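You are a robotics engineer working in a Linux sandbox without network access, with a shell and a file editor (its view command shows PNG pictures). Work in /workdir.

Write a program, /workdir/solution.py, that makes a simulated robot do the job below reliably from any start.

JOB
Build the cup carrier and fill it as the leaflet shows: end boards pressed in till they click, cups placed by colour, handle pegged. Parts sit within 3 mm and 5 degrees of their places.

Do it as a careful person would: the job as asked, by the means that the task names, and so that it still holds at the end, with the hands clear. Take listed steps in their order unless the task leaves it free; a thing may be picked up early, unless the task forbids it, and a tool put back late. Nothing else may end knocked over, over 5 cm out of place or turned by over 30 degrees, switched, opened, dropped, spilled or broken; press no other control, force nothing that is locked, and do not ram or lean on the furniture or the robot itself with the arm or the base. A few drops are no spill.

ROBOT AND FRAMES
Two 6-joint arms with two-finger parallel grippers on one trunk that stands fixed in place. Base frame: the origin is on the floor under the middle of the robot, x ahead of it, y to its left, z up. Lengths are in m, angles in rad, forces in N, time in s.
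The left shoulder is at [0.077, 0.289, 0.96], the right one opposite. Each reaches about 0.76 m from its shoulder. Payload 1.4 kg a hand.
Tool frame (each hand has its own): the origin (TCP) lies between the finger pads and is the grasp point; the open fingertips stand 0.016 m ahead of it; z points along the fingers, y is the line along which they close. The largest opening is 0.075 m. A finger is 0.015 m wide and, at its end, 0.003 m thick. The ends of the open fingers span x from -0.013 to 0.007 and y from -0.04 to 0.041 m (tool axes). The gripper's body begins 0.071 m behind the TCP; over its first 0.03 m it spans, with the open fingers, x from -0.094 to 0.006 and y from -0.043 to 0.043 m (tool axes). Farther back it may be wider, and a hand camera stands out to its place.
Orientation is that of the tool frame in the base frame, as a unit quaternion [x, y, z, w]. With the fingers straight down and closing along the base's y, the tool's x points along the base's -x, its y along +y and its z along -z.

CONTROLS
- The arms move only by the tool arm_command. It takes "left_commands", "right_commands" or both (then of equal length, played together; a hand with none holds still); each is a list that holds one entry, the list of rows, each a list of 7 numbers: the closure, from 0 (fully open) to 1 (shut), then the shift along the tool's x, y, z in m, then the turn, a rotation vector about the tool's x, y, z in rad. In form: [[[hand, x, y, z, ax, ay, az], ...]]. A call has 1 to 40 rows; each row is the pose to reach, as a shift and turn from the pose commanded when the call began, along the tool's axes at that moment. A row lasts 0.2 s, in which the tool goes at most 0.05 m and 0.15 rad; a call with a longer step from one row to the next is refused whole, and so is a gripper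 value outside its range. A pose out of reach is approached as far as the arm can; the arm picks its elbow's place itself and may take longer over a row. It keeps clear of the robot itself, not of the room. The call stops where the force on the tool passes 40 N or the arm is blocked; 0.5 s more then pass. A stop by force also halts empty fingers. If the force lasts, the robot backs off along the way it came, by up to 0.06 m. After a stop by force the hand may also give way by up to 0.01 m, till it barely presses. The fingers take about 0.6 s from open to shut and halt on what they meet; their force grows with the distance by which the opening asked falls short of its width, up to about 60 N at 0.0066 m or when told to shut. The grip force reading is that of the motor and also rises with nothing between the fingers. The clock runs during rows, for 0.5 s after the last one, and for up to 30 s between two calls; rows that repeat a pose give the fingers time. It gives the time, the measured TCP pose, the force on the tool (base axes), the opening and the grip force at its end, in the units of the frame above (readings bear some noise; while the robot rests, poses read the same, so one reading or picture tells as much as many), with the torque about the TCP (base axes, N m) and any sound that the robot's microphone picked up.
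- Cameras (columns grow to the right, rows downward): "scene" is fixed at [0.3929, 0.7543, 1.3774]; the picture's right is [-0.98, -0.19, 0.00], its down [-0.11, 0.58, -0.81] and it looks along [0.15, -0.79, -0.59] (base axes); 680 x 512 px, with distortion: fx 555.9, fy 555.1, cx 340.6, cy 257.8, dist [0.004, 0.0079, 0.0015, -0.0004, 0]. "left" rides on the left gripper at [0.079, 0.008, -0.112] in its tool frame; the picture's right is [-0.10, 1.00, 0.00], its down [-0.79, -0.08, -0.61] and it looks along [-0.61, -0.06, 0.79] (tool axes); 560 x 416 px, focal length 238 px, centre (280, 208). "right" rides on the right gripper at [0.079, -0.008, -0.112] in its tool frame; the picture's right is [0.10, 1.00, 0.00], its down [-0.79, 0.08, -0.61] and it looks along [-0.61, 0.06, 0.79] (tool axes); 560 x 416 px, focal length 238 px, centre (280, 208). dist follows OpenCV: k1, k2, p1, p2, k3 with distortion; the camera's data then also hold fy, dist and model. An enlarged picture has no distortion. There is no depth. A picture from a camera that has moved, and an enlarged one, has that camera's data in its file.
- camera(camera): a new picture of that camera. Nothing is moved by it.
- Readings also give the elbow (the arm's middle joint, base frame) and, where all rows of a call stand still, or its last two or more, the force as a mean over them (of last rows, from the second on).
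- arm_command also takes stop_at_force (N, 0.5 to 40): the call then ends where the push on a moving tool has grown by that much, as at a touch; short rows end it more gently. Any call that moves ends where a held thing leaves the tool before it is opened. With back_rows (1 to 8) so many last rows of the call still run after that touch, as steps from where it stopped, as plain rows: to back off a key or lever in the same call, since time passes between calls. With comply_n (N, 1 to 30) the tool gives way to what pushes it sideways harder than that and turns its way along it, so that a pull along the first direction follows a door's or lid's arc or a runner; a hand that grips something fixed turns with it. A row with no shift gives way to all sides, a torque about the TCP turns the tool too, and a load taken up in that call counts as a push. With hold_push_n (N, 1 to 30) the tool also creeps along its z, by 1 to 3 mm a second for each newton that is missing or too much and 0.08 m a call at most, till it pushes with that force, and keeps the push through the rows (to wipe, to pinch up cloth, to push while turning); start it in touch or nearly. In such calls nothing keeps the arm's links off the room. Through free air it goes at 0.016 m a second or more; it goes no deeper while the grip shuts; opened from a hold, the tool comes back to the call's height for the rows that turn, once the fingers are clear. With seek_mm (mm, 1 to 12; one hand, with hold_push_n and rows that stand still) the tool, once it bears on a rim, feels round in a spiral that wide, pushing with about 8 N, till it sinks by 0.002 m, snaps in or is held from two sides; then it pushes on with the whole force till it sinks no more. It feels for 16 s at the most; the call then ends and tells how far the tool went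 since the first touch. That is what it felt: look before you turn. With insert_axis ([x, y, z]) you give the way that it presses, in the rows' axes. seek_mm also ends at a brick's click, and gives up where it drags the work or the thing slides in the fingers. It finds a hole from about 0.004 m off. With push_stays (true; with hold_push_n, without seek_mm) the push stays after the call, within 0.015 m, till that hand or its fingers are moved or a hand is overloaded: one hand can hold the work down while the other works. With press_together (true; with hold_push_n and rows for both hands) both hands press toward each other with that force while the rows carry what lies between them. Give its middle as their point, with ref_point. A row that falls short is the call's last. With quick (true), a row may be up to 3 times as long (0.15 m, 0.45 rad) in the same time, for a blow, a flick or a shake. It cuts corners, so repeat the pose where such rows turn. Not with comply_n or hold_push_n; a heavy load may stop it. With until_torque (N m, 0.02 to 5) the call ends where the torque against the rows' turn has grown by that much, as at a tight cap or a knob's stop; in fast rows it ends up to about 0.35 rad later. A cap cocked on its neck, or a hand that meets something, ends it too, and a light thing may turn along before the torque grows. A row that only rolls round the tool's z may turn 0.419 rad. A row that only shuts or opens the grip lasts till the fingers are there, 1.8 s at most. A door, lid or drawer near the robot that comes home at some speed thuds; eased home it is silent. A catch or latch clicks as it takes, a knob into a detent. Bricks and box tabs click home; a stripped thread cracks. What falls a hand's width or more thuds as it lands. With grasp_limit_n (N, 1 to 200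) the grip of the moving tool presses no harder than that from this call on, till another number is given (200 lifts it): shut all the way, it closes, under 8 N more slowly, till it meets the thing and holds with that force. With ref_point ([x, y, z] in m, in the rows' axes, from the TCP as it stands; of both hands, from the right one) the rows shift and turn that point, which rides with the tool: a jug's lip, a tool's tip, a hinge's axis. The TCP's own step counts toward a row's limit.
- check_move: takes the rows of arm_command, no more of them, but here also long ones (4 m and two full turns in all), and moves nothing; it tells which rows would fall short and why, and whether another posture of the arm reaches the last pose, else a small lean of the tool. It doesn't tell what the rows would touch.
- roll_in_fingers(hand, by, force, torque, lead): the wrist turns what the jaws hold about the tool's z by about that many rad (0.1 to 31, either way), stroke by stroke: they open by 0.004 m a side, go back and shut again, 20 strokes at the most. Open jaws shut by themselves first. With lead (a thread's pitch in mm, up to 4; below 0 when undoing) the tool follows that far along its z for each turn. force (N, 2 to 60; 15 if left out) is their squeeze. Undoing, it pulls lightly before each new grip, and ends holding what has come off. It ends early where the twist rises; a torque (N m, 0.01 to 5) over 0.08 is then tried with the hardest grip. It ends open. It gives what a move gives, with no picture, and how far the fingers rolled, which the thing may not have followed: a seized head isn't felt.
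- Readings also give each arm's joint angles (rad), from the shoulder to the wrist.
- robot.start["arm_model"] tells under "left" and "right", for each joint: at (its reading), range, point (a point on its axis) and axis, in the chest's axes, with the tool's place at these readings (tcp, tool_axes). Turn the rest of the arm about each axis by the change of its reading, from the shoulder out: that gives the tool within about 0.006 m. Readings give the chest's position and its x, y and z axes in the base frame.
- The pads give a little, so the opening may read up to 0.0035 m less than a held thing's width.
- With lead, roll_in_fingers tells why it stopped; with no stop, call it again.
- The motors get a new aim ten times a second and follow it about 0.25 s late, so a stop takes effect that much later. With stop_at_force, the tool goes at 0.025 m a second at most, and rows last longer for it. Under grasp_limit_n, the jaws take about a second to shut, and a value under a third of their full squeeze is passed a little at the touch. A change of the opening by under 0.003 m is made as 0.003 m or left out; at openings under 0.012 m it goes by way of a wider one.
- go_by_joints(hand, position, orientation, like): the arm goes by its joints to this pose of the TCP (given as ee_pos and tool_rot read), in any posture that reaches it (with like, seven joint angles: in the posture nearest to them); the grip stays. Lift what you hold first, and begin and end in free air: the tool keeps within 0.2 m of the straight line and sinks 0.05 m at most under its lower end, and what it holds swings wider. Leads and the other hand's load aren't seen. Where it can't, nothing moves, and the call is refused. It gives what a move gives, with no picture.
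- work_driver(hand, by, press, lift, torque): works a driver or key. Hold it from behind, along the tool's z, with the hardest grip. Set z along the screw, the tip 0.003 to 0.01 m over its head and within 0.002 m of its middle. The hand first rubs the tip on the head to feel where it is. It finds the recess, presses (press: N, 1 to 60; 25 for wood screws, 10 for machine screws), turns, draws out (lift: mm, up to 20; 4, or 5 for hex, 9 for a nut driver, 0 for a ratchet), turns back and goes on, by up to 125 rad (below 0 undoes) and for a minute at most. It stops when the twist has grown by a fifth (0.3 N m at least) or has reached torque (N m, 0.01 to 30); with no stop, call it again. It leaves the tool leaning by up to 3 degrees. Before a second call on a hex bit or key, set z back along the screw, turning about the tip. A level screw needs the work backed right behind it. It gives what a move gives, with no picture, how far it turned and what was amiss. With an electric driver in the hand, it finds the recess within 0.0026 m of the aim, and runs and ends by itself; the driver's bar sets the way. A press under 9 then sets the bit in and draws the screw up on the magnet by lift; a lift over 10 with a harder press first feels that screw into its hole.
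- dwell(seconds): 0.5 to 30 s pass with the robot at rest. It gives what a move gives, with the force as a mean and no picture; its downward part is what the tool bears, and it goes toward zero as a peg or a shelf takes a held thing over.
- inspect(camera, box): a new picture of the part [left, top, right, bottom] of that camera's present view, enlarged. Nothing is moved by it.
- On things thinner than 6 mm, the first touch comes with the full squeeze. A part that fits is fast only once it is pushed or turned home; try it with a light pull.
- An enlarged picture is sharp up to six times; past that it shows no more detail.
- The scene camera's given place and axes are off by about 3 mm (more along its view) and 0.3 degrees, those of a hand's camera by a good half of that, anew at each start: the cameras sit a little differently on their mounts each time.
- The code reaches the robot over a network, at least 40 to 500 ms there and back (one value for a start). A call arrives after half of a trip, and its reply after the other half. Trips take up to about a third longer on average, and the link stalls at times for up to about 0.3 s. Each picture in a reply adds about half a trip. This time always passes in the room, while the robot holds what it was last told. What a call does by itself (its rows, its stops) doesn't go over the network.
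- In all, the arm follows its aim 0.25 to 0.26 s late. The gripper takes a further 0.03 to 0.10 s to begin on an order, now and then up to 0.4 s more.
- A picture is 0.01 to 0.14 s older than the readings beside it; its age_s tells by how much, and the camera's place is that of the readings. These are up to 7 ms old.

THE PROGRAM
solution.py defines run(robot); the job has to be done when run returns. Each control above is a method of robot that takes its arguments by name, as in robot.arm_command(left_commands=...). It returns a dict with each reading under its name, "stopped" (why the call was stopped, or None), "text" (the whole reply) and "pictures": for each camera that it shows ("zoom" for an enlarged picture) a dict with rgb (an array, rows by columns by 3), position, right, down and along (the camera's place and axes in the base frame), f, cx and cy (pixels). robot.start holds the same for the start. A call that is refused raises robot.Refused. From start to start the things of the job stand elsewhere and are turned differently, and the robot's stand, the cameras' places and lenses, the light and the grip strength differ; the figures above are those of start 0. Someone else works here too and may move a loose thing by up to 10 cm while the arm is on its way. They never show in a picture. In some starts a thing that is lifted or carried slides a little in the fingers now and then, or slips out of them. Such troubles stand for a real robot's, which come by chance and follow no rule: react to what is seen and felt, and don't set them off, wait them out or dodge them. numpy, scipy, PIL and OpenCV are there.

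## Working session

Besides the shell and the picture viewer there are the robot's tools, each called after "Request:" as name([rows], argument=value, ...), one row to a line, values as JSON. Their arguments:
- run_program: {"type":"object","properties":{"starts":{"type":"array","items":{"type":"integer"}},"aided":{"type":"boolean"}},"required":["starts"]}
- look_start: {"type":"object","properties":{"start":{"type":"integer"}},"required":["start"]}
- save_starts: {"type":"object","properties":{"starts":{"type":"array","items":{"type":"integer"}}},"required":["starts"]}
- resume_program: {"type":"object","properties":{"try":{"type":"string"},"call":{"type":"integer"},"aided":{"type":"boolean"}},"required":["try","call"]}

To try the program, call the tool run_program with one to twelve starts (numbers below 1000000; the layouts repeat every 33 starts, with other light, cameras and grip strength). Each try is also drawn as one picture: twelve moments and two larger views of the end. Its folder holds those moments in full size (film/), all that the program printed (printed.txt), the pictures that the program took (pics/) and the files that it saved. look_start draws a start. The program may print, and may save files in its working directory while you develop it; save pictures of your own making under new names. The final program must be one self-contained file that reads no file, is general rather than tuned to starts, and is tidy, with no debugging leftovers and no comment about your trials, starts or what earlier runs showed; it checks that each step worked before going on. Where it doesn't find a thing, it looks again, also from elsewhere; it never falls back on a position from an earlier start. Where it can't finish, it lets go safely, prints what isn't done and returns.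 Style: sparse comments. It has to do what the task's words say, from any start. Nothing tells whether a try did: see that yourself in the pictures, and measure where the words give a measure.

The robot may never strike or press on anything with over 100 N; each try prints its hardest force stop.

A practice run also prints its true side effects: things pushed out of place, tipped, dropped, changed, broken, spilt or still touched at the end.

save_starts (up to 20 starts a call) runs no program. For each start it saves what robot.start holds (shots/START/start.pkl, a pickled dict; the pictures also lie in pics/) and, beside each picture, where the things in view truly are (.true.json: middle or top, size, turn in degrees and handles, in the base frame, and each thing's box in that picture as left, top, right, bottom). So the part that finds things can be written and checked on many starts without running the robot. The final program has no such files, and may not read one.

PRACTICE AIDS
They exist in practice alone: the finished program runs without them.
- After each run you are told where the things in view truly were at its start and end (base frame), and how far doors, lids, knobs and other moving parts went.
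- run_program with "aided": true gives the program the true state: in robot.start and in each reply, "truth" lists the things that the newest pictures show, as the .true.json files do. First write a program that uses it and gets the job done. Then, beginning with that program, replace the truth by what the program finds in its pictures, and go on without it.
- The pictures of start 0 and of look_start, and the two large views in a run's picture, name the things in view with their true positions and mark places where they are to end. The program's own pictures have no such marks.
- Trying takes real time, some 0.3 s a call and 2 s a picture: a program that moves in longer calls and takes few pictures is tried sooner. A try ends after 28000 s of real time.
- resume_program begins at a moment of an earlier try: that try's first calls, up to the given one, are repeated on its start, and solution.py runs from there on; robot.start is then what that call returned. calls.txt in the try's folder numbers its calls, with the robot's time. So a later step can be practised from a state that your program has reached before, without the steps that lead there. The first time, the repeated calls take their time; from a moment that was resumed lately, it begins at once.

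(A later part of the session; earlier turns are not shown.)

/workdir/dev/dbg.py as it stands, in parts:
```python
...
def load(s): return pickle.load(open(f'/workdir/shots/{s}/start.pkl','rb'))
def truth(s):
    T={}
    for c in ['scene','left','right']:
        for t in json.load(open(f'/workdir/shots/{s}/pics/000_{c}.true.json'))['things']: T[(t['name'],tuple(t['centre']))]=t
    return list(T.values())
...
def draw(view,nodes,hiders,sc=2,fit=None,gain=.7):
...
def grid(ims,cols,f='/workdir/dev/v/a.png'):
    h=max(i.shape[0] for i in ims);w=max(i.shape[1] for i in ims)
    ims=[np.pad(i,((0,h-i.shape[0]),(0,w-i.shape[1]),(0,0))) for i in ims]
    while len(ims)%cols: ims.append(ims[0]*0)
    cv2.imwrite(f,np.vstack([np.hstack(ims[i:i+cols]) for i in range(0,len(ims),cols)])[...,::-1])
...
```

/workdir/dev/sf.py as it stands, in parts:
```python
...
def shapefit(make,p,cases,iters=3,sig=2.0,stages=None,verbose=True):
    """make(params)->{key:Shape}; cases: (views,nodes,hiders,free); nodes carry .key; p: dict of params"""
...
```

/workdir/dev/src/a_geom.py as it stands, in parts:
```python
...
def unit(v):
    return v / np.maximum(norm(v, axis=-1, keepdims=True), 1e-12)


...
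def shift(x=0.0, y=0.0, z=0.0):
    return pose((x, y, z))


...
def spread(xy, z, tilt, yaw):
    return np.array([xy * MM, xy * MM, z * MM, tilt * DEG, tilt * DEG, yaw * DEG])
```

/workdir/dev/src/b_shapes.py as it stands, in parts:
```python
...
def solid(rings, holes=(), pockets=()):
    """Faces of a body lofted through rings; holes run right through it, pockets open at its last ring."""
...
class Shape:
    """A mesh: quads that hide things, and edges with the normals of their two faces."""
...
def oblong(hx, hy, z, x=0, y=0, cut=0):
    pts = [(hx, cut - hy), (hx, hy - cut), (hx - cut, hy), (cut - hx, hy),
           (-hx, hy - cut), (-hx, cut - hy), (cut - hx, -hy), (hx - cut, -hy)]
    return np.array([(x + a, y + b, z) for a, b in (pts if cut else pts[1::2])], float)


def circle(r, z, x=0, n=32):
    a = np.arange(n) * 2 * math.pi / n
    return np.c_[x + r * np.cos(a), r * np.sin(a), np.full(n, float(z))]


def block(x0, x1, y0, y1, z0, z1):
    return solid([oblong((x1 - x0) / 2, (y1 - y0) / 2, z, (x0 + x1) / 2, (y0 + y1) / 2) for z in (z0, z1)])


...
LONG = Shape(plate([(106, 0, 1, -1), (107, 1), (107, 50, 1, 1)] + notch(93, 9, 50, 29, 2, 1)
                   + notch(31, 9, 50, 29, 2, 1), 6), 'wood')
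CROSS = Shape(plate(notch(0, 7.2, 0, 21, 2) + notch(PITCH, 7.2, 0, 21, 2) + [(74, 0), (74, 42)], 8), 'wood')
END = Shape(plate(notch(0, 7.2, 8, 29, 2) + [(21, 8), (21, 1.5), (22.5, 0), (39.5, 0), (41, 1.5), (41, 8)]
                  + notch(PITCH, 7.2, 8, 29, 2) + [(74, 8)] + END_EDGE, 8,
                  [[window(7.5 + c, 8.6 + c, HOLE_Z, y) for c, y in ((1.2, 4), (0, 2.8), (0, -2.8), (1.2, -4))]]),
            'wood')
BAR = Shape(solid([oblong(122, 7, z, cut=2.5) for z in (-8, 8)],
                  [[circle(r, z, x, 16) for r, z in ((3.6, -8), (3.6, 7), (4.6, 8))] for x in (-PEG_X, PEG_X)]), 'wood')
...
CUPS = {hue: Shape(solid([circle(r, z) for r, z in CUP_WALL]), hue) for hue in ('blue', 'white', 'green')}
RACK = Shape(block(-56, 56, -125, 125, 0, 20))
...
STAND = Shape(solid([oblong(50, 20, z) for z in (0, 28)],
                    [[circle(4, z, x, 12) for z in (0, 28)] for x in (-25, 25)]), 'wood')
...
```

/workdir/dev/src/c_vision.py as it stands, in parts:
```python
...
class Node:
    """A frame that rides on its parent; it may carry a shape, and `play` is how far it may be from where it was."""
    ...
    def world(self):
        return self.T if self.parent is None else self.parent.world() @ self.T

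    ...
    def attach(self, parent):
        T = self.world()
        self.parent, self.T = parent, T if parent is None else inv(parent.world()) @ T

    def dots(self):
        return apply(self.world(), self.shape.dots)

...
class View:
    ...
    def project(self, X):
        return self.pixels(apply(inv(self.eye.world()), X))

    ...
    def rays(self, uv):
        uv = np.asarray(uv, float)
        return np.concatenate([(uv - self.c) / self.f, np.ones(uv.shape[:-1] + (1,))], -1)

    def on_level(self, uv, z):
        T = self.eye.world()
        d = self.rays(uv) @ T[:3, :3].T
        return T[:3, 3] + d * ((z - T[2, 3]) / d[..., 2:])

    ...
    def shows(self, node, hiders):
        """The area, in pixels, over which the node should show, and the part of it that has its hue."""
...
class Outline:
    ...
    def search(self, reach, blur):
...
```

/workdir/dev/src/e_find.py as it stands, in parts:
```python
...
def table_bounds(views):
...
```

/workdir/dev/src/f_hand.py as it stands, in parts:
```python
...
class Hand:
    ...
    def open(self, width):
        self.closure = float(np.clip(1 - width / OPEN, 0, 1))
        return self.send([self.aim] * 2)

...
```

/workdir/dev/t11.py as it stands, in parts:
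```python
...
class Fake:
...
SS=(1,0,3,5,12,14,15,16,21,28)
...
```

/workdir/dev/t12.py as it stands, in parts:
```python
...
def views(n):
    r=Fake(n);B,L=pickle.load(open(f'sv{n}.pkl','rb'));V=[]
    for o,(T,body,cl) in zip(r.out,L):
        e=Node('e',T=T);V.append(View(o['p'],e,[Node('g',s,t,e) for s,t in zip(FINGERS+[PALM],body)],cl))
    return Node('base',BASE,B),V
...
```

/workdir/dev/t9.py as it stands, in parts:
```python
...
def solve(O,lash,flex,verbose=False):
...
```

```bash
cd /workdir/dev/src; cat f_hand.py g_survey.py; cd ..; cat dbg.py spy.py sf.py t11.py t12.py
```

```text
# ---------------------------------------------------------------- one arm with its hand and camera

OPEN = 0.075
LASH = np.array([2.1, 2.0, 0.8, 0.0, 0.9, 0.8]) * 1e-3
STIFFNESS = np.array([80.0, 80, 80, 20, 20, 20])
ERRORS = np.r_[[0.003] * 3, 0.007, 0.007, 0.003, 0.01, 0.015, 0.015, [0.04] * 3, [0.0014] * 3, [0.002] * 3]


class Stopped(Failed):
    pass


class Hand:
    """Keeps the tool's true pose, from the readings and what the pictures showed to be amiss with them."""

    def __init__(self, robot, name, side):
        self.robot, self.name, self.side = robot, name, side
        self.tool = Node(name, play=spread(2.5, 2.5, 0.4, 0.4))
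        self.eye = Node('camera', parent=self.tool)
        self.fingers = [Node('finger', shape, parent=self.tool) for shape in FINGERS]
        self.gripper = self.fingers + [Node('palm', shape, parent=self.tool) for shape in (PALM, BOOM)]
        self.limbs = [Node('limb', shape) for shape in LIMBS]
        self.body = self.gripper + self.limbs
        self.frame, self.offsets, self.slack = np.eye(4), np.zeros(6), np.eye(4)
        self.way, self.push = np.zeros(6), np.zeros(3)
        self.lag = np.outer([-1, 1], [5.0, 13, 9, 6, 9, 7]) * 1e-3
        self.closure, self.load, self.cloth = 0.0, None, None
        self.read(robot.start)
        self.goal, self.aim = self.q, self.tool.T
        self.picture = robot.start['pictures'][name]
        self.mount = self.eye.T = inv(self.tool.T) @ camera_pose(self.picture)

    def set_errors(self, errors):
        errors, shoulder = errors * ERRORS, shift(0.06, 0.3 * self.side, 0.96)
        self.frame, self.offsets = shoulder @ untwist(errors[:6]) @ inv(shoulder), errors[6:12]
        self.eye.T = self.mount @ untwist(errors[12:])

    def pose_at(self, q):
        return self.frame @ forward(self.side, q + self.offsets) @ self.slack

    def joints_for(self, T):
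        return backward(self.side, inv(self.frame) @ T @ inv(self.slack), self.offsets)

    def limbs_at(self, q):
        return [self.frame @ F for F in links(self.side, q + self.offsets)[1:4]]

    def read(self, reply):
        """The joint readings are coarse, so the tool's pose is used to sharpen them."""
        q = np.delete(reply[self.name + '_joint angles'], 2)
        T = pose(reply[self.name + '_ee_pos'], Rotation.from_quat(reply[self.name + '_tool_rot']).as_matrix())
        F, weight = forward(self.side, q), np.array([6, 6, 6, 1, 1, 1])
        miss = np.r_[T[:3, 3] - F[:3, 3], twist(T @ inv(F))[3:]]
        J = joint_rates(self.side, q) * weight[:, None]
        self.q = q + np.linalg.solve(J.T @ J + np.eye(6), J.T @ (miss * weight)) - LASH * self.way
        self.width = float(reply[self.name + '_grip_width'])
        self.force = np.array(reply[self.name + '_ft_force'])
        self.refresh()

    def refresh(self):
        self.tool.T = self.pose_at(self.q)
        for finger, side in zip(self.fingers, (-1, 1)):
            finger.T = shift(y=side * self.width / 2)
        for limb, T in zip(self.limbs, self.limbs_at(self.q)):
            limb.T = T

    def trust(self):
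        """Takes the tool's pose, as a fit has left it, for the true one."""
        self.slack = self.slack @ inv(self.pose_at(self.q)) @ self.tool.T

    def hull(self, width):
        return np.vstack([FINGERS[0].dots - EY * width / 2, FINGERS[1].dots + EY * width / 2, PALM.dots, BOOM.dots])

    def jump(self, T):
        """Goes by the robot's own path to a pose as it is read; for free air only."""
        q = backward(self.side, T)[0]
        self.way = np.where(abs(q - self.goal) > 0.03, np.sign(q - self.goal), self.way)
        self.read(self.robot.go_by_joints(hand=self.name, position=T[:3, 3].tolist(), like=np.insert(q, 2, 0).tolist(),
                                          orientation=Rotation.from_matrix(T[:3, :3]).as_quat().tolist()))
        self.goal, self.aim = q, T

    def send(self, poses, **options):
        rows, last, text = [], self.aim, ''
        for T in poses:
            step = twist(inv(last) @ T)
            n = int(max(norm(step[:3]) / 0.048, norm(step[3:]) / 0.14)) + 1
            rows += [between(last, T, (k + 1) / n) for k in range(n)]
            last = T
        for k in range(0, len(rows), 40):
            chunk = [[self.closure, *twist(inv(self.aim) @ T).tolist()] for T in rows[k:k + 40]]
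            reply = self.robot.arm_command(**{self.name + '_commands': [chunk]}, **options)
            self.aim = rows[k:k + 40][-1]
            self.read(reply)
            text += reply['text']
            spy_reply(self, reply)  #DBG
            if reply['stopped']:
                self.goal, self.aim, self.push = self.q, forward(self.side, self.q), np.zeros(3)
                raise Stopped(f'the {self.name} arm was stopped: {reply["stopped"]}')
        return text

    def drive(self, path, pace=1.0, push=(0, 0, 0), free=True):
        """Eases the joints along a path, leading them by what friction holds back and by what `push` (N) needs."""
        path = np.vstack([self.goal, path])
        path = np.vstack([path[0]] + [np.linspace(a, b, int(abs(b - a).max() / 0.05) + 2)[1:]
                                      for a, b in zip(path, path[1:])])
        poses = [forward(self.side, q) for q in path]
        steps = np.array([twist(inv(a) @ b) for a, b in zip(poses, poses[1:])])
        effort = np.r_[0, np.cumsum(np.maximum(norm(steps[:, :3], axis=1) / 0.035, norm(steps[:, 3:], axis=1) / 0.1)
                                    + 1e-9)] / pace
        u = np.linspace(0, 1, int(max(1.5 * effort[-1], norm(push - self.push) / 2.5)) + 4)[1:]
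        u = u * u * (3 - 2 * u)
        rows = np.array([np.interp(u * effort[-1], effort, column) for column in path.T]).T
        aims, run = [], np.zeros(6)
        for q, change, s in zip(rows, np.diff(np.vstack([self.goal, rows]), axis=0), u):
            self.way = np.clip(self.way + change / 1e-3, -1, 1)
            run = np.where(run * change >= 0, run, 0) + change
            lead = self.lag.mean(0) + self.way * (self.lag[1] - self.lag[0]) / 2
            torque = joint_rates(self.side, q)[:3].T @ (self.push + s * (push - self.push))
            aims.append(forward(self.side, np.clip(q + lead + torque / STIFFNESS, Q_LOW + 0.004, Q_HIGH - 0.004)))
        self.goal, self.push = path[-1], np.array(push, float)
        text = self.send(aims)
        if free:
            for row, way in zip(self.lag, (-1, 1)):
                row += 0.6 * np.clip(self.goal - self.q, -0.012, 0.012) * (way * run > 0.006)
        return text

    def straight(self, T):
        start = self.pose_at(self.goal)
        count = int(norm(T[:3, 3] - start[:3, 3]) / 0.01) + 1
        q = self.joints_for(np.array([between(start, T, (k + 1) / count) for k in range(count)]))[0]
        return np.clip(q, Q_LOW, Q_HIGH)

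    def slide(self, T, pace=0.3, **options):
        return self.drive(self.straight(T), pace, **options)

    def settle(self, T, onward):
        """Comes to T with every joint already turning the way that it must go for a shift `onward`."""
        q = self.joints_for(T)[0]
        way = np.where(self.joints_for(pose(onward) @ T)[0] > q, 1, -1)
        self.drive(np.clip([q - way * [0.010, 0.016, 0.014, 0.014, 0.012, 0.012], q], Q_LOW, Q_HIGH), 0.25)

    def relax(self):
        self.drive(self.q, free=False)

    def open(self, width):
        self.closure = float(np.clip(1 - width / OPEN, 0, 1))
        return self.send([self.aim] * 2)

    def view(self, focus=None):
        """A picture, enlarged about the points `focus` as far as the camera has them in view."""
        p = self.picture
        size = np.array(p['rgb'].shape[1::-1])
        P = apply(inv(self.eye.world()), np.zeros((0, 3)) if focus is None else focus)
        uv = np.clip(p['f'] * P[:, :2] / np.maximum(P[:, 2:], 0.02) + [p['cx'], p['cy']], 0, size)
        part = max((np.ptp(uv, axis=0) + 24) / size) if len(uv) else 1
        if part > 0.9:
            picture = self.robot.camera(camera=self.name)['pictures'][self.name]
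        else:
            half = max(part, 0.22) * size / 2
            middle = np.clip((uv.min(0) + uv.max(0)) / 2, half, size - half)
            box = np.round(np.r_[middle - half, middle + half]).astype(int).tolist()
            picture = self.robot.inspect(camera=self.name, box=box)['pictures']['zoom']
        view = View(picture, self.eye, self.gripper[:3], self.cloth)
        self.cloth = view.cloth
        return view
# ---------------------------------------------------------------- the first look round

SURVEY = [(0.35, 0.10, 1.01, -10, 6, 0), (0.44, 0.12, 1.04, -15, 28, 0), (0.46, 0.30, 1.04, 0, 28, 0),
          (0.36, 0.34, 1.01, 5, 0, 0), (0.42, 0.24, 0.98, -90, 12, 0), (0.40, 0.12, 1.0, 60, 0, -20),
          (0.33, 0.36, 1.0, -50, 35, 0)]
PARKED = (0.28, 0.48, 1.0, 0, 0, 0)


def stance(hand, numbers):
    return hanging(*np.multiply(numbers, [1, hand.side, 1, hand.side, 1, hand.side]))


def calibrate(hands, base, sightings):
    """Fits the arms' errors and the base's place to sightings (hand, joints, camera pose from the base, doubt)."""
    start = base.T
    weights = [np.linalg.cholesky(inv(0.3 * doubt + np.diag(spread(0.4, 0.4, 0.07, 0.07) ** 2))).T
               for *_, doubt in sightings]

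    def misses(x):
        for hand, errors in zip(hands, x[3:].reshape(2, -1)):
            hand.set_errors(errors)
        base.T = start @ flat(*x[:3] * 0.03, 0)
        return np.r_[np.concatenate([keep * W @ twist(inv(base.T @ seen) @ hand.pose_at(q) @ hand.eye.T)
                                     for (hand, q, seen, _), W, keep in zip(sightings, weights, kept)]), x]

    kept, x = np.ones(len(sightings)), np.zeros(3 + 2 * len(ERRORS))
    while True:
        x = least_squares(misses, x, method='lm', ftol=1e-3).x
        errors = norm(misses(x)[:-len(x)].reshape(-1, 6), axis=1)
        spy('calibration', errors.round(1), round(x @ x))  #DBG
        if errors.max() < 6:
            return kept.sum(), x @ x
        kept[errors.argmax()] = 0


def sighting(hand, q, view, base):
    fit = Fit([view], [base], [base], {view.eye: spread(15, 15, 2, 2)})
    if evidence([view], [base], [base], fit) > 0.65 and fit.support([base])[1] > 40:
        return [(hand, q, inv(base.T) @ view.eye.T, fit.covariance)]
    return []


def survey(hands, base):
    """Takes pictures all over the table, and learns from the base in them how each arm is off."""
    shots, sightings = [], []
    for hand in hands:
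        hand.slack = np.eye(4)
        hand.jump(stance(hand, PARKED))
    for hand in hands:
        for numbers in SURVEY:
            hand.jump(stance(hand, numbers))
            shots.append((hand, hand.q, hand.view().freeze()))
        hand.jump(stance(hand, PARKED))
    for hand in hands:
        for _, q, view in (shot for shot in shots if shot[0] is hand):
            found = Node('base', BASE)
            if search([view], found, [found], [], ANYWHERE * [0.8, 0.45], 0.014, math.pi, spread(15, 15, 4, 5), 3) > 0.75:
                if not sightings:
                    base.T = flat(*found.T[:2, 3], yaw_of(found.T))
                found.T = found.T @ turn(z=0 if found.T[:, 0] @ base.T[:, 0] > 0 else math.pi)
                sightings += sighting(hand, q, view, found)
            if sum(s[0] is hand for s in sightings) > 1:
                break
    for final in (False, False, True):
        if len({s[0] for s in sightings}) < 2:
            return None
        kept, strain = calibrate(hands, base, sightings)
        for hand, q, view in shots:
            view.eye.T = hand.pose_at(q) @ hand.eye.T
        if not final:
            sightings = [s for shot in shots for s in sighting(*shot, base)]
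    for hand in hands:
        hand.refresh()
    fair = kept >= max(7, len(sightings) - 2) and strain < 90 and min(
        sum(s[0] is hand for s in sightings) for hand in hands) > 2
    return [view for *_, view in shots] if fair else None
import glob,pickle,json,sys,time
exec(open("/workdir/dev/spy.py").read())
for f in sorted(glob.glob('/workdir/dev/src/*.py')): exec(compile(open(f).read(),f,'exec'),globals())
np.set_printoptions(precision=4,suppress=True,linewidth=190)
def load(s): return pickle.load(open(f'/workdir/shots/{s}/start.pkl','rb'))
def truth(s):
    T={}
    for c in ['scene','left','right']:
        for t in json.load(open(f'/workdir/shots/{s}/pics/000_{c}.true.json'))['things']: T[(t['name'],tuple(t['centre']))]=t
    return list(T.values())
def tnodes(tr):
    N={}
    g=lambda n:[t for t in tr if t['name']==n]
    t=g('carrier base')[0];N['base']=Node('base',BASE,flat(*t['centre'][:2],t['yaw']*DEG))
    L=g('long slat');C=g('cross slat')
    pts=np.array([t['centre'][:2] for t in sorted(L+C,key=lambda t:t['centre'][1])]);d=unit(pts[-1]-pts[0]);yaw=math.atan2(d[1],d[0])-math.pi/2
    c=pts.mean(0)+d*.036
    N['rack']=Node('rack',RACK,flat(*c,yaw))
    for i,s in enumerate([LONG]*3+[CROSS]*2+[END]*2): N[f'p{i}']=Node(f'p{i}',s,shift(0,(i-3)*.036,.006),N['rack'])
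    t=g('handle bar')[0];N['bar']=Node('bar',BAR,flat(*t['centre'][:2],t['yaw']*DEG,.738))
    for i,t in enumerate(g('tall tea cup')): N[f'c{i}']=Node(f'c{i}',CUPS['white'],flat(*t['centre'][:2],0))
    return N
def draw(view,nodes,hiders,sc=2,fit=None,gain=.7):
    im=cv2.resize((255*(view.rgb/255.)**gain).astype(np.uint8),None,fx=sc,fy=sc,interpolation=cv2.INTER_CUBIC)
    for o in ([o for o in fit.lines if o.view is view] if fit else [Outline(view,n,hiders,7) for n in nodes]):
        if not len(o.X):continue
        o.aim()
        for i,(u,a,s) in enumerate(zip(o.uv,o.along,o.span)):
            col=(0,255,255) if not fit else (0,255,0) if o.hold[i]>.4 else (255,0,255)
            p,q=[tuple(np.round(((u+k*a*s*.2+.5)*sc-.5)*16).astype(int)) for k in (-1,1)]
            cv2.line(im,p,q,col,1,cv2.LINE_AA,4)
    return im
def grid(ims,cols,f='/workdir/dev/v/a.png'):
    h=max(i.shape[0] for i in ims);w=max(i.shape[1] for i in ims)
    ims=[np.pad(i,((0,h-i.shape[0]),(0,w-i.shape[1]),(0,0))) for i in ims]
    while len(ims)%cols: ims.append(ims[0]*0)
    cv2.imwrite(f,np.vstack([np.hstack(ims[i:i+cols]) for i in range(0,len(ims),cols)])[...,::-1])
def tw(T): d=twist(T); return np.round(np.r_[d[:3]*1e3,d[3:]/DEG],2)
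import os,time,pickle
def spy(*a): print('  .',*a,flush=True)
def spy_reply(hand,reply): pass
from dbg import *
from scipy.spatial import cKDTree
def shapefit(make,p,cases,iters=3,sig=2.0,stages=None,verbose=True):
    """make(params)->{key:Shape}; cases: (views,nodes,hiders,free); nodes carry .key; p: dict of params"""
    stages=stages or FINE
    names=list(p);p0=dict(p);pri=[{n:n.T.copy() for n in c[3]} for c in cases]
    for it in range(iters):
        S=make(p);D={}
        for j,nm in enumerate(names):
            S2=make({**p,nm:p[nm]+.02})
            for key,s in S.items():
                s2=S2[key];E=np.r_[np.c_[s2.a,s2.b],np.c_[s2.b,s2.a]];d,i=cKDTree(E).query(np.c_[s.a,s.b])
                D[key,j]=np.where((d<2e-4)[:,None],(E[i]-np.c_[s.a,s.b])/.02,0)
        H=np.eye(len(names))/sig**2;g=-H@np.array([p[n]-p0[n] for n in names]);sup=[]
        for (views,nodes,hiders,free),pr in zip(cases,pri):
            for n in [*nodes,*hiders]:
                if getattr(n,'key',None) in S:n.shape=S[n.key]
            f=Fit(views,nodes,hiders,free,stages,pr,gap=6)
            if not f.lines: continue
            sup.append(f.support(nodes)[0]);JJ=[];MM_=[];WW=[]
            for o in f.lines:
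                miss,w=o.match(.8);J=o.jacobian(f.order);Js=np.zeros((len(miss),len(names)));key=getattr(o.node,'key',None)
                if key in S:
                    s=o.node.shape;t=(norm(o.X-s.a[o.edge],axis=1)/norm(s.b-s.a,axis=1)[o.edge])[:,None]
                    grad=np.c_[o.normal,-(o.normal*o.P[:,:2]).sum(1)/o.P[:,2]]*(o.view.f/o.P[:,2:])@(inv(o.view.eye.world())@o.node.world())[:3,:3]
                    for j in range(len(names)):
                        d=D[key,j][o.edge];Js[:,j]=(grad*(d[:,:3]*(1-t)+d[:,3:]*t)).sum(1)
                JJ.append(np.c_[Js,J]);MM_.append(miss);WW.append(w*o.weight/2.5)
            J,m,w=np.vstack(JJ),np.hstack(MM_),np.hstack(WW);A=J.T@(J*w[:,None]);b=J.T@(w*m);k=len(names)
            if f.order:
                st=np.concatenate([np.maximum(free[n],1e-6)**-2. for n in f.order]);off=np.concatenate([twist(inv(pr[n])@n.T) for n in f.order])
                C=np.linalg.solve(A[k:,k:]+np.diag(st),np.c_[A[k:,:k],b[k:]-st*off]);H+=A[:k,:k]-A[:k,k:]@C[:,:k];g+=b[:k]-A[:k,k:]@C[:,k]
            else: H+=A;g+=b
        d=np.clip(1.3*np.linalg.solve(H,g),-2*sig,2*sig);p={n:p[n]+x for n,x in zip(names,d)}
        if verbose and (it in(0,iters-1)):print('sup %.3f'%np.mean(sup),{n:round(float(v),2) for n,v in p.items()})
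    print('  sd',dict(zip(names,np.sqrt(np.diag(np.linalg.inv(H))).round(2).tolist())))
    return p
from dbg import *
class Fake:
    def __init__(s,n): s.start,s.out=pickle.load(open(f'/workdir/runs/011_start{n}/z.pkl','rb'));s.i=-1
    def go_by_joints(s,hand,position,**k):
        if abs(position[1])>.45: return s.start
        s.i+=1;return s.out[s.i]['r']
    def camera(s,camera): return {'pictures':{camera:s.out[s.i]['p']}}
SS=(1,0,3,5,12,14,15,16,21,28)
if __name__=='__main__':
  for n in SS[int(sys.argv[1])::2]:
    t=time.time();r=Fake(n);H=[Hand(r,'left',1),Hand(r,'right',-1)];b=Node('base',BASE)
    V=survey(H,b);tr=[t for t in truth(n) if t['name']=='carrier base'][0]
    print(n,V is not None,(b.T[:2,3]-tr['centre'][:2])*1e3,round(wrap(yaw_of(b.T)/DEG-tr['yaw'],180),1),round(time.time()-t),table_bounds(V).ravel() if V else None)
    pickle.dump((b.T,[(v.eye.T,[(x.T) for x in v.body],v.cloth) for v in V or []]),open(f'sv{n}.pkl','wb'))
from sf import *
from t11 import Fake,SS
def views(n):
    r=Fake(n);B,L=pickle.load(open(f'sv{n}.pkl','rb'));V=[]
    for o,(T,body,cl) in zip(r.out,L):
        e=Node('e',T=T);V.append(View(o['p'],e,[Node('g',s,t,e) for s,t in zip(FINGERS+[PALM],body)],cl))
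    return Node('base',BASE,B),V
if __name__=='__main__':
    b,V=views(21)
    def tri(*obs):
        A=np.zeros((3,3));c=np.zeros(3)
        for i,u in obs:
            T=V[i].eye.T;d=unit(T[:3,:3]@V[i].rays(u));M=np.eye(3)-np.outer(d,d);A+=M;c+=M@T[:3,3]
        return np.linalg.solve(A,c)
    print(tri((8,(165,125)),(9,(290,144)),(10,(304,262))),tri((8,(333,173)),(9,(461,162)),(10,(467,267))),tri((8,(306,272)),(13,(197,231))),tri((9,(282,264)),(13,(124,273))))
    ims=[]
    for n in (21,14):
        b,V=views(n);sp=lattice(np.array([[.15,-.6],[1,.58]]))
        for hue,z in(('wood',.778),('white',.745),('blue',.802)):
            ims.append(np.repeat((127+127*overhead(V,hue,sp,z,[b]))[::-1,::-1,None],3,2).astype(np.uint8))
    grid([cv2.resize(i,None,fx=.75,fy=.75) for i in ims],3)
```

View /workdir/start0/pics/000_scene.png

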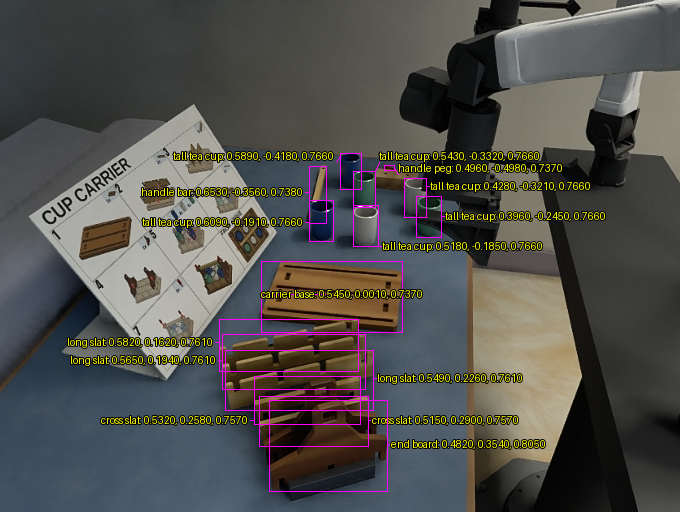

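```bash
cd /workdir/dev; cat > t13.py <<'E'
from t12 import *
b,V=views(21)
grid([cv2.resize(V[i].rgb,None,fx=.8,fy=.8,interpolation=cv2.INTER_AREA) for i in (1,2,8,9,10,13)],3)
E
OMP_NUM_THREADS=1 python t13.py; cat t8.py; cat /workdir/solution.py
```

```text
from sf import *
import k
def make(p):
    cuts=[(-16,p['x0'],p['t0']),(-8,p['xa'],p['ta']),(0,p['x1'],p['t1']),(10,p['x2'],p['t2']),(30,p['x3'],p['t3']),(45,p['x4'],p['t4']),(62,-96,p['t5'])]
    S={s:Shape(solid([oblong((6.5-x)/2,t/2,-h,(6.5+x)/2,s*(t/2)) for h,x,t in cuts[::-1]]),'dark') for s in(-1,1)}
    for x in S.values(): x.sharp[:]=False
    return S
p=dict(x0=-7,t0=2.5,xa=-14.5,ta=3.8,x1=-22,t1=5,x2=-34,t2=7,x3=-57,t3=15,x4=-80,t4=22,t5=24)
cases=[]
for s in (1,0,3,5,12,14,15,16,21,28):
    st,out=pickle.load(open(f'../runs/011_start{s}/z.pkl','rb'))
    for h in('left','right'):
        O=[o for o in out[:14] if o['h']==h];tool=Node('t');w=O[0]['r'][h+'_grip_width']
        m=Node('m',T=shift(z=.01),parent=tool)
        eye=Node('e',T=inv(m.T)@untwist(np.mean([twist(inv(k.readT(o['r'],h))@camera_pose(o['p'])) for o in O],0)),parent=m)
        N=[Node('f',FINGERS[i],shift(y=q*w/2),tool) for i,q in enumerate((-1,1))];N[0].key=-1;N[1].key=1
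        cl=View(O[0]['p'],Node('e',T=camera_pose(O[0]['p']))).cloth
        cases.append(([View(o['p'],eye,cloth=cl) for o in O[:4]],N,N+[Node('p',PALM,parent=tool)],{m:np.array([.002]*3+[.003]*3)}))
p=shapefit(make,p,cases,4)
M=np.array([tw(list(c[3])[0].T)-[0,0,10,0,0,0] for c in cases]);print(M.mean(0),M.std(0))

for c in cases[:3]:
    m=list(c[3])[0];T0=shift(z=.01)
    for v in c[0]:
        m.T=T0.copy();f=Fit([v],c[1],c[2],{m:np.array([.002]*3+[.001]*3)},FINE);print(tw(m.T),round(f.support(c[1])[0],2))
import sys; sys.path.insert(0,'/workdir/dev')
from t5 import *
import k
P=[(.35,-.10,1.01,10,6,0),(.44,-.12,1.04,15,28,0),(.46,-.30,1.04,0,28,0),(.36,-.34,1.01,-5,0,0),(.42,-.24,.98,90,12,0),(.40,-.12,1.0,-60,0,20),(.33,-.36,1.0,50,35,0)]
def run(robot):
    A={h:k.Arm(robot,h) for h in('left','right')};out=[]
    tr=robot.start['truth']
    for h,s in(('left',1),('right',-1)): A[h].go(hang(.28,.48*s,1.0))
    for h,s in(('left',1),('right',-1)):
        a=A[h]
        for x,y,z,hd,ln,sw in P:
            a.go(hang(x,-s*y,z,-s*hd,ln,-s*sw));r=robot.dwell(seconds=.5)
            c=robot.camera(camera=h)
            out.append(dict(h=h,r=r,p=c['pictures'][h],tr=c.get('truth')))
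        if h=='right':
            a.go(hang(.42,-.12,1.04,15,50,0));r=robot.dwell(seconds=.5)
            out.append(dict(h=h,r=r,p=robot.inspect(camera=h,box=[110,0,450,252])['pictures']['zoom'],tr=None))
        a.go(hang(.28,.48*s,1.0))
    pickle.dump((robot.start,out),open('z.pkl','wb'))
    b=[t for t in tr if t['name']=='carrier base'][0]
    if abs(b['centre'][0]-.449)<.002 and abs(b['yaw']-9)<1:
        a=A['left'];a.go(hang(.30,-.08,.85,0,10));a.line(hang(.30,-.08,.85,0,10),g=1,hold=3);a.line(hang(.30,-.08,.752,0,10),hold=3);a.line(hang(.47,-.06,.752,0,10),step=.01);print(a.r['text']);a.line(hang(.44,-.06,.9,0,10))
```

View /workdir/dev/v/a.png

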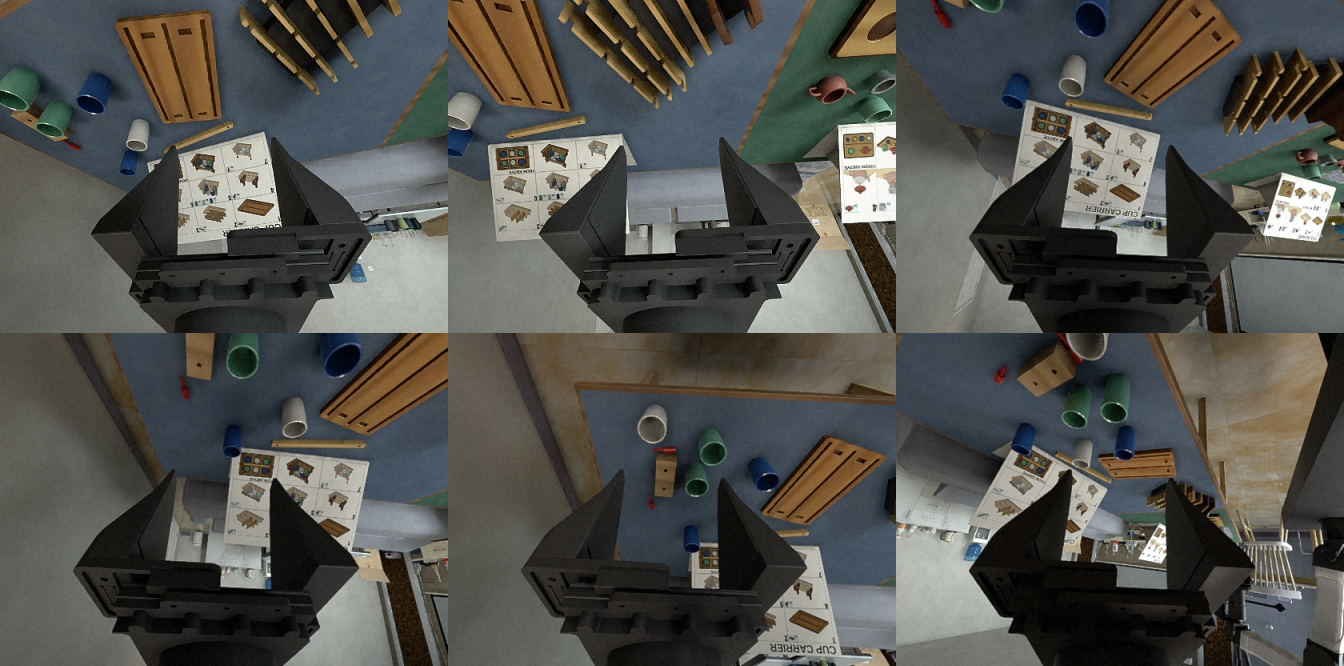

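```bash
cd /workdir/dev; cat > t13.py <<'E'
from t12 import *
r=Fake(14);ims=[r.out[14]['p']['rgb'][::-1,::-1]]
b,V=views(21)
ims.append(V[2].rgb)
grid(ims,2)
E
OMP_NUM_THREADS=1 python t13.py; ls /workdir/runs; ls /workdir/runs/006_start*/ | head -30
```

```text
002_start1
004_start8
005_start8
006_start0
006_start16
006_start23
007_start8
008_start1
008_start23
008_start5
009_start1
010_start1
011_start0
011_start1
011_start12
011_start14
011_start15
011_start16
011_start21
011_start28
011_start3
011_start5
/workdir/runs/006_start0/:
calls.txt
film
film.png
pics
printed.txt
solution.py
z.pkl

/workdir/runs/006_start16/:
calls.txt
film
film.png
pics
printed.txt
solution.py
z.pkl

/workdir/runs/006_start23/:
calls.txt
film
film.png
pics
printed.txt
solution.py
z.pkl
```

View /workdir/dev/v/a.png

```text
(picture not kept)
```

```bash
cd /workdir/dev; cat > t13.py <<'E'
from t12 import *
b,V=views(21)
v=V[2];A,B,F=v.on_level(np.array([[50,181],[218,168],[236,205]]),.73)
print(A,B,F,norm(A-B))
y=unit(B-A);x=np.cross(y,EZ);o=(A+B)/2
print('foot',(F-o)@x,(F-o)@y)
T=v.eye.T;d=T[:3,:3]@v.rays([60,302]);t=((A-T[:3,3])@y)/(d@y);P=T[:3,3]+t*d;print('top',(P-o)@x,P[2]-.73)
def tri(*obs):
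    A=np.zeros((3,3));c=np.zeros(3)
    for i,u in obs:
        T=V[i].eye.T;d=unit(T[:3,:3]@V[i].rays(u));M=np.eye(3)-np.outer(d,d);A+=M;c+=M@T[:3,3]
    return np.linalg.solve(A,c)
P=tri((2,(60,302)),(9,(283,264)));print(P,(P-o)@x,(P-o)@y)
E
OMP_NUM_THREADS=1 python t13.py
```

```text
[ 0.8139 -0.2602  0.73  ] [0.7986 0.165  0.73  ] [0.9856 0.1744 0.73  ] 0.4254795580805169
foot 0.18727928436827707 0.2154429035163241
top 0.14921929816840257 0.2663056048684985
[ 0.9415 -0.2353  1.0013] 0.12844816543769635 -0.1924319331965059
```

```bash
cd /workdir/dev; sed -i 's/^LEAFLET = .*/LEAFLET = Shape(solid([oblong(2, 210, 0, 2), oblong(2, 210, 265, 142)]), '"'white'"', 8)/' src/b_shapes.py
cat > t14.py <<'E'
from t12 import *
def group(name,shape,T=None):
    foot=Node('foot',play=spread(3,0,0,2));return foot,Node(name,shape,T,foot)
SILL=Shape(block(0,24,-210,210,0,1),'white')
out={}
for n in SS[int(sys.argv[1])::2]:
    t=time.time()
    b,V=views(n);bounds=table_bounds(V);known=[b];tr=truth(n);off=b.T[:2,3]-[x for x in tr if x['name']=='carrier base'][0]['centre'][:2]
    foot,rack=group('rack',RACK)
    P=[Node('plate',s,shift(0,(i-3)*.036,.006),foot) for i,s in enumerate([LONG]*3+[CROSS]*2+[END]*2)]
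    e=search(V,foot,P,known,bounds,.04,2*math.pi);known+=P+[rack];res=[('rack',round(e,2))]
    for hue in('blue','green','white'):
        for k in range(2):
            f,c=group('cup',CUPS[hue]);e=search(V,f,[c],known,bounds,.066,0);known.append(c)
            res.append((hue[0],round(e,2),round(1e3*min(norm(f.T[:2,3]-off-x['centre'][:2]) for x in tr if 'cup' in x['name']))))
    f,c=group('bar',BAR,shift(z=.008));e=search(V,f,[c],known,bounds,.012,math.pi);known.append(c);res.append(('bar',round(e,2),round(1e3*min(norm(f.T[:2,3]-off-x['centre'][:2]) for x in tr if 'bar' in x['name']))))
    f,c=group('stand',STAND);e=search(V,f,[c],known,bounds,.028,math.pi);known.append(c);res.append(('stand',round(e,2)))
    print(n,res,round(time.time()-t),flush=True)
    pickle.dump([(k.name,k.shape.hue,k.world()) for k in known],open(f'map{n}.pkl','wb'))
E
(OMP_NUM_THREADS=1 python t14.py 0 & OMP_NUM_THREADS=1 python t14.py 1; wait)
```

```text
0 [('rack', np.float64(0.75)), ('b', np.float64(0.56), 1), ('b', np.float64(0.51), 4), ('g', np.float64(0.79), 2), ('g', np.float64(0.74), 1), ('w', np.float64(0.82), 0), ('w', np.float64(0.82), 0), ('bar', np.float64(0.8), 1), ('stand', np.float64(0.65))] 11
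1 [('rack', np.float64(0.73)), ('b', np.float64(0.6), 2), ('b', np.float64(0.61), 2), ('g', np.float64(0.79), 3), ('g', np.float64(0.79), 3), ('w', np.float64(0.82), 1), ('w', np.float64(0.83), 1), ('bar', np.float64(0.8), 4), ('stand', np.float64(0.62))] 11
5 [('rack', np.float64(0.76)), ('b', np.float64(0.72), 5), ('b', np.float64(0.72), 5), ('g', np.float64(0.81), 6), ('g', np.float64(0.8), 6), ('w', np.float64(0.83), 3), ('w', np.float64(0.82), 7), ('bar', np.float64(0.85), 9), ('stand', np.float64(0.63))] 11
3 [('rack', np.float64(0.75)), ('b', np.float64(0.61), 5), ('b', np.float64(0.55), 4), ('g', np.float64(0.73), 6), ('g', np.float64(0.71), 4), ('w', np.float64(0.79), 8), ('w', np.float64(0.69), 6), ('bar', np.float64(0.86), 5), ('stand', np.float64(0.62))] 11
14 [('rack', np.float64(0.76)), ('b', np.float64(0.63), 1), ('b', np.float64(0.6), 1), ('g', np.float64(0.73), 1), ('g', np.float64(0.7), 1), ('w', np.float64(0.81), 1), ('w', np.float64(0.81), 1), ('bar', np.float64(0.85), 1), ('stand', np.float64(0.65))] 10
12 [('rack', np.float64(0.75)), ('b', np.float64(0.66), 4), ('b', np.float64(0.67), 4), ('g', np.float64(0.77), 5), ('g', np.float64(0.79), 5), ('w', np.float64(0.82), 5), ('w', np.float64(0.83), 5), ('bar', np.float64(0.86), 2), ('stand', np.float64(0.58))] 10
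15 [('rack', np.float64(0.72)), ('b', np.float64(0.73), 1), ('b', np.float64(0.7), 0), ('g', np.float64(0.84), 1), ('g', np.float64(0.83), 1), ('w', np.float64(0.83), 1), ('w', np.float64(0.8), 2), ('bar', np.float64(0.86), 3), ('stand', np.float64(0.61))] 10
16 [('rack', np.float64(0.7)), ('b', np.float64(0.61), 1), ('b', np.float64(0.64), 1), ('g', np.float64(0.78), 3), ('g', np.float64(0.79), 2), ('w', np.float64(0.78), 1), ('w', np.float64(0.78), 1), ('bar', np.float64(0.71), 2), ('stand', np.float64(0.69))] 10
28 [('rack', np.float64(0.64)), ('b', np.float64(0.64), 5), ('b', np.float64(0.61), 5), ('g', np.float64(0.74), 5), ('g', np.float64(0.75), 5), ('w', np.float64(0.79), 5), ('w', np.float64(0.8), 5), ('bar', np.float64(0.83), 3), ('stand', np.float64(0.62))] 10
21 [('rack', np.float64(0.75)), ('b', np.float64(0.71), 7), ('b', np.float64(0.73), 3), ('g', np.float64(0.82), 6), ('g', np.float64(0.81), 6), ('w', np.float64(0.83), 4), ('w', np.float64(0.81), 8), ('bar', np.float64(0.87), 4), ('stand', np.float64(0.62))] 10
```

```bash
cd /workdir/dev; cat > t15.py <<'E'
from t12 import *
def nodes(n):
    L=pickle.load(open(f'map{n}.pkl','rb'));S=[BASE]+[LONG]*3+[CROSS]*2+[END]*2+[RACK]+[CUPS[h] for h in('blue','blue','green','green','white','white')]+[BAR,STAND]
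    return [Node(l[0],s,l[2]) for l,s in zip(L,S)]
def crop(v,N,hid,pts,sz=330,plain=False):
    uv=v.project(pts);c=(uv.min(0)+uv.max(0))/2;h=max(np.ptp(uv,axis=0))/2+8;sc=sz/(2*h)
    im=draw(v,[] if plain else N,hid,sc);x,y=np.round((c-h)*sc).astype(int)+200
    return np.pad(im,((200,600),(200,600),(0,0)))[y:y+sz,x:x+sz]
def best(V,n,hid,k=0): return sorted(V,key=lambda v:-v.shows(n,hid)[0])[k]
if __name__=='__main__':
    ims=[]
    for n in (21,15):
        b,V=views(n);N=nodes(n)
        for i,k in ((16,0),(16,2),(11,0),(4,0)):
            v=best(V,N[i],N,k);ims.append(crop(v,[N[i]] if i!=4 else [N[8]],N,N[i if i!=4 else 8].dots()))
    grid(ims,4)
E
OMP_NUM_THREADS=1 python t15.py
```

```text
(no output)
```

View /workdir/dev/v/a.png

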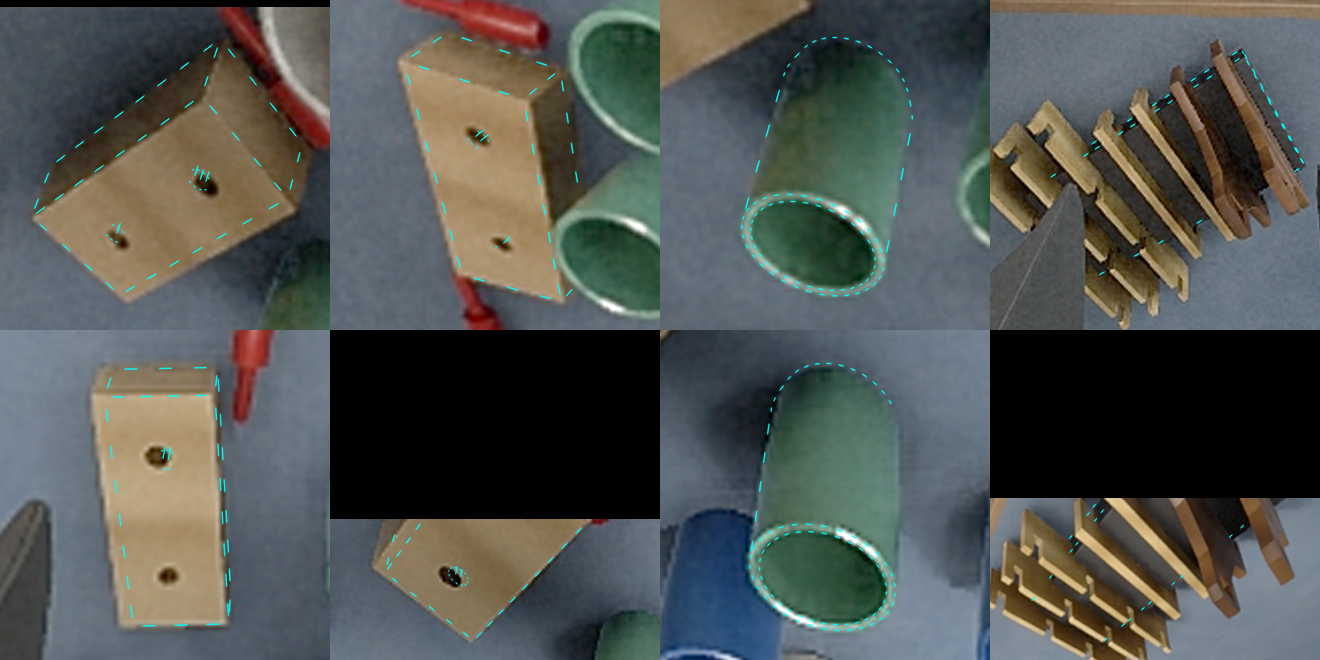

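```bash
cd /workdir/dev; cat > t16.py <<'E'
from t15 import *
def make(p):
    S={'stand':Shape(solid([oblong(p['sx'],p['sy'],z) for z in (0,p['sz'])],[[circle(p['sr'],z,x,12) for z in (0,p['sz'])] for x in(-p['sh'],p['sh'])]),'wood'),
    'bar':Shape(solid([oblong(p['bx'], p['by'], z, cut=p['bc']) for z in (-8, p['bz'])],[[circle(r, z, x, 16) for r, z in ((3.6, -8), (3.6, p['bz']-1), (p['br'], p['bz']))] for x in (-p['bh'], p['bh'])]), 'wood')}
    for h in CUPS:S[h]=Shape(solid([circle(r,z) for r,z in[(p['r0'],0),(p['r1'],8),(p['r2'],p['ch']),(p['r3'],p['ch']),(20,8)]]),h)
    return S
p=dict(sx=50,sy=22,sz=30,sr=3.5,sh=25,bx=122,by=7,bz=8,bc=2.5,br=4.6,bh=107,r0=21,r1=23.6,r2=24.3,r3=21.3,ch=72)
cases=[]
for n in SS[int(sys.argv[1])::4]:
    b,V=views(n);N=nodes(n)
    for x in N[9:]: x.key=x.shape.hue if x.name=='cup' else x.name
    g=Node('g',T=N[4].T@shift(z=-.006))
    for x in N[1:9]: x.attach(g)
    free={**{x:spread(3,0,0,2) for x in N[9:]+[g]},**{v.eye:spread(1,1,.15,.15) for v in V}}
    cases.append((V,N[:8]+N[9:],N,free))
p=shapefit(make,p,cases,3)
E
(OMP_NUM_THREADS=1 python t16.py 0 & OMP_NUM_THREADS=1 python t16.py 1; wait); python - <<'E'
import json,glob
import collections
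S=collections.defaultdict(set)
for f in glob.glob('/workdir/shots/*/pics/000_scene.true.json'):
    for t in json.load(open(f))['things']:
        S[t['name']].add((tuple(t['size']),t['centre'][2]))
for k,v in S.items(): print(k,sorted(v)[:6])
print(t)
E
```

```text
sup 0.807 {'sx': 50.72, 'sy': 22.59, 'sz': 29.85, 'sr': 3.13, 'sh': 25.37, 'bx': 122.52, 'by': 7.51, 'bz': 6.87, 'bc': 2.61, 'br': 3.39, 'bh': 107.05, 'r0': 19.21, 'r1': 22.16, 'r2': 25.15, 'r3': 20.65, 'ch': 71.63}
sup 0.815 {'sx': 50.59, 'sy': 22.47, 'sz': 29.97, 'sr': 3.29, 'sh': 25.63, 'bx': 122.47, 'by': 7.42, 'bz': 7.07, 'bc': 2.58, 'br': 3.5, 'bh': 106.8, 'r0': 18.98, 'r1': 21.96, 'r2': 25.11, 'r3': 20.71, 'ch': 71.81}
  sd {'sx': 0.2, 'sy': 0.19, 'sz': 0.37, 'sr': 0.54, 'sh': 0.56, 'bx': 0.36, 'by': 0.09, 'bz': 0.2, 'bc': 0.54, 'br': 0.64, 'bh': 0.9, 'r0': 0.22, 'r1': 0.12, 'r2': 0.05, 'r3': 0.06, 'ch': 0.14}
sup 0.830 {'sx': 50.51, 'sy': 22.35, 'sz': 30.48, 'sr': 3.28, 'sh': 25.22, 'bx': 122.33, 'by': 7.54, 'bz': 6.83, 'bc': 2.56, 'br': 3.52, 'bh': 107.2, 'r0': 19.09, 'r1': 21.83, 'r2': 25.0, 'r3': 20.76, 'ch': 71.69}
sup 0.835 {'sx': 50.45, 'sy': 22.28, 'sz': 30.47, 'sr': 3.5, 'sh': 25.4, 'bx': 122.43, 'by': 7.46, 'bz': 7.0, 'bc': 2.61, 'br': 3.6, 'bh': 106.95, 'r0': 19.31, 'r1': 21.87, 'r2': 24.98, 'r3': 20.84, 'ch': 71.78}
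  sd {'sx': 0.24, 'sy': 0.17, 'sz': 0.38, 'sr': 0.6, 'sh': 0.65, 'bx': 0.3, 'by': 0.11, 'bz': 0.24, 'bc': 0.42, 'br': 0.74, 'bh': 1.04, 'r0': 0.19, 'r1': 0.12, 'r2': 0.05, 'r3': 0.06, 'ch': 0.14}
carrier base [((0.232, 0.154, 0.014), 0.737)]
long slat [((0.214, 0.006, 0.05), 0.761)]
cross slat [((0.008, 0.148, 0.042), 0.757)]
tall tea cup [((0.049, 0.048, 0.072), 0.766)]
handle bar [((0.244, 0.014, 0.016), 0.738)]
handle peg [((0.014, 0.014, 0.049), 0.737), ((0.014, 0.014, 0.049), 0.761)]
end board [((0.008, 0.148, 0.138), 0.805)]
{'name': 'end board', 'centre': [0.351, 0.424, 0.805], 'size': [0.008, 0.148, 0.138], 'yaw': -108.0, 'tilt': 0, 'foot_top_z': [0.736, 0.874], 'box': [244, 405, 334, 479]}
```

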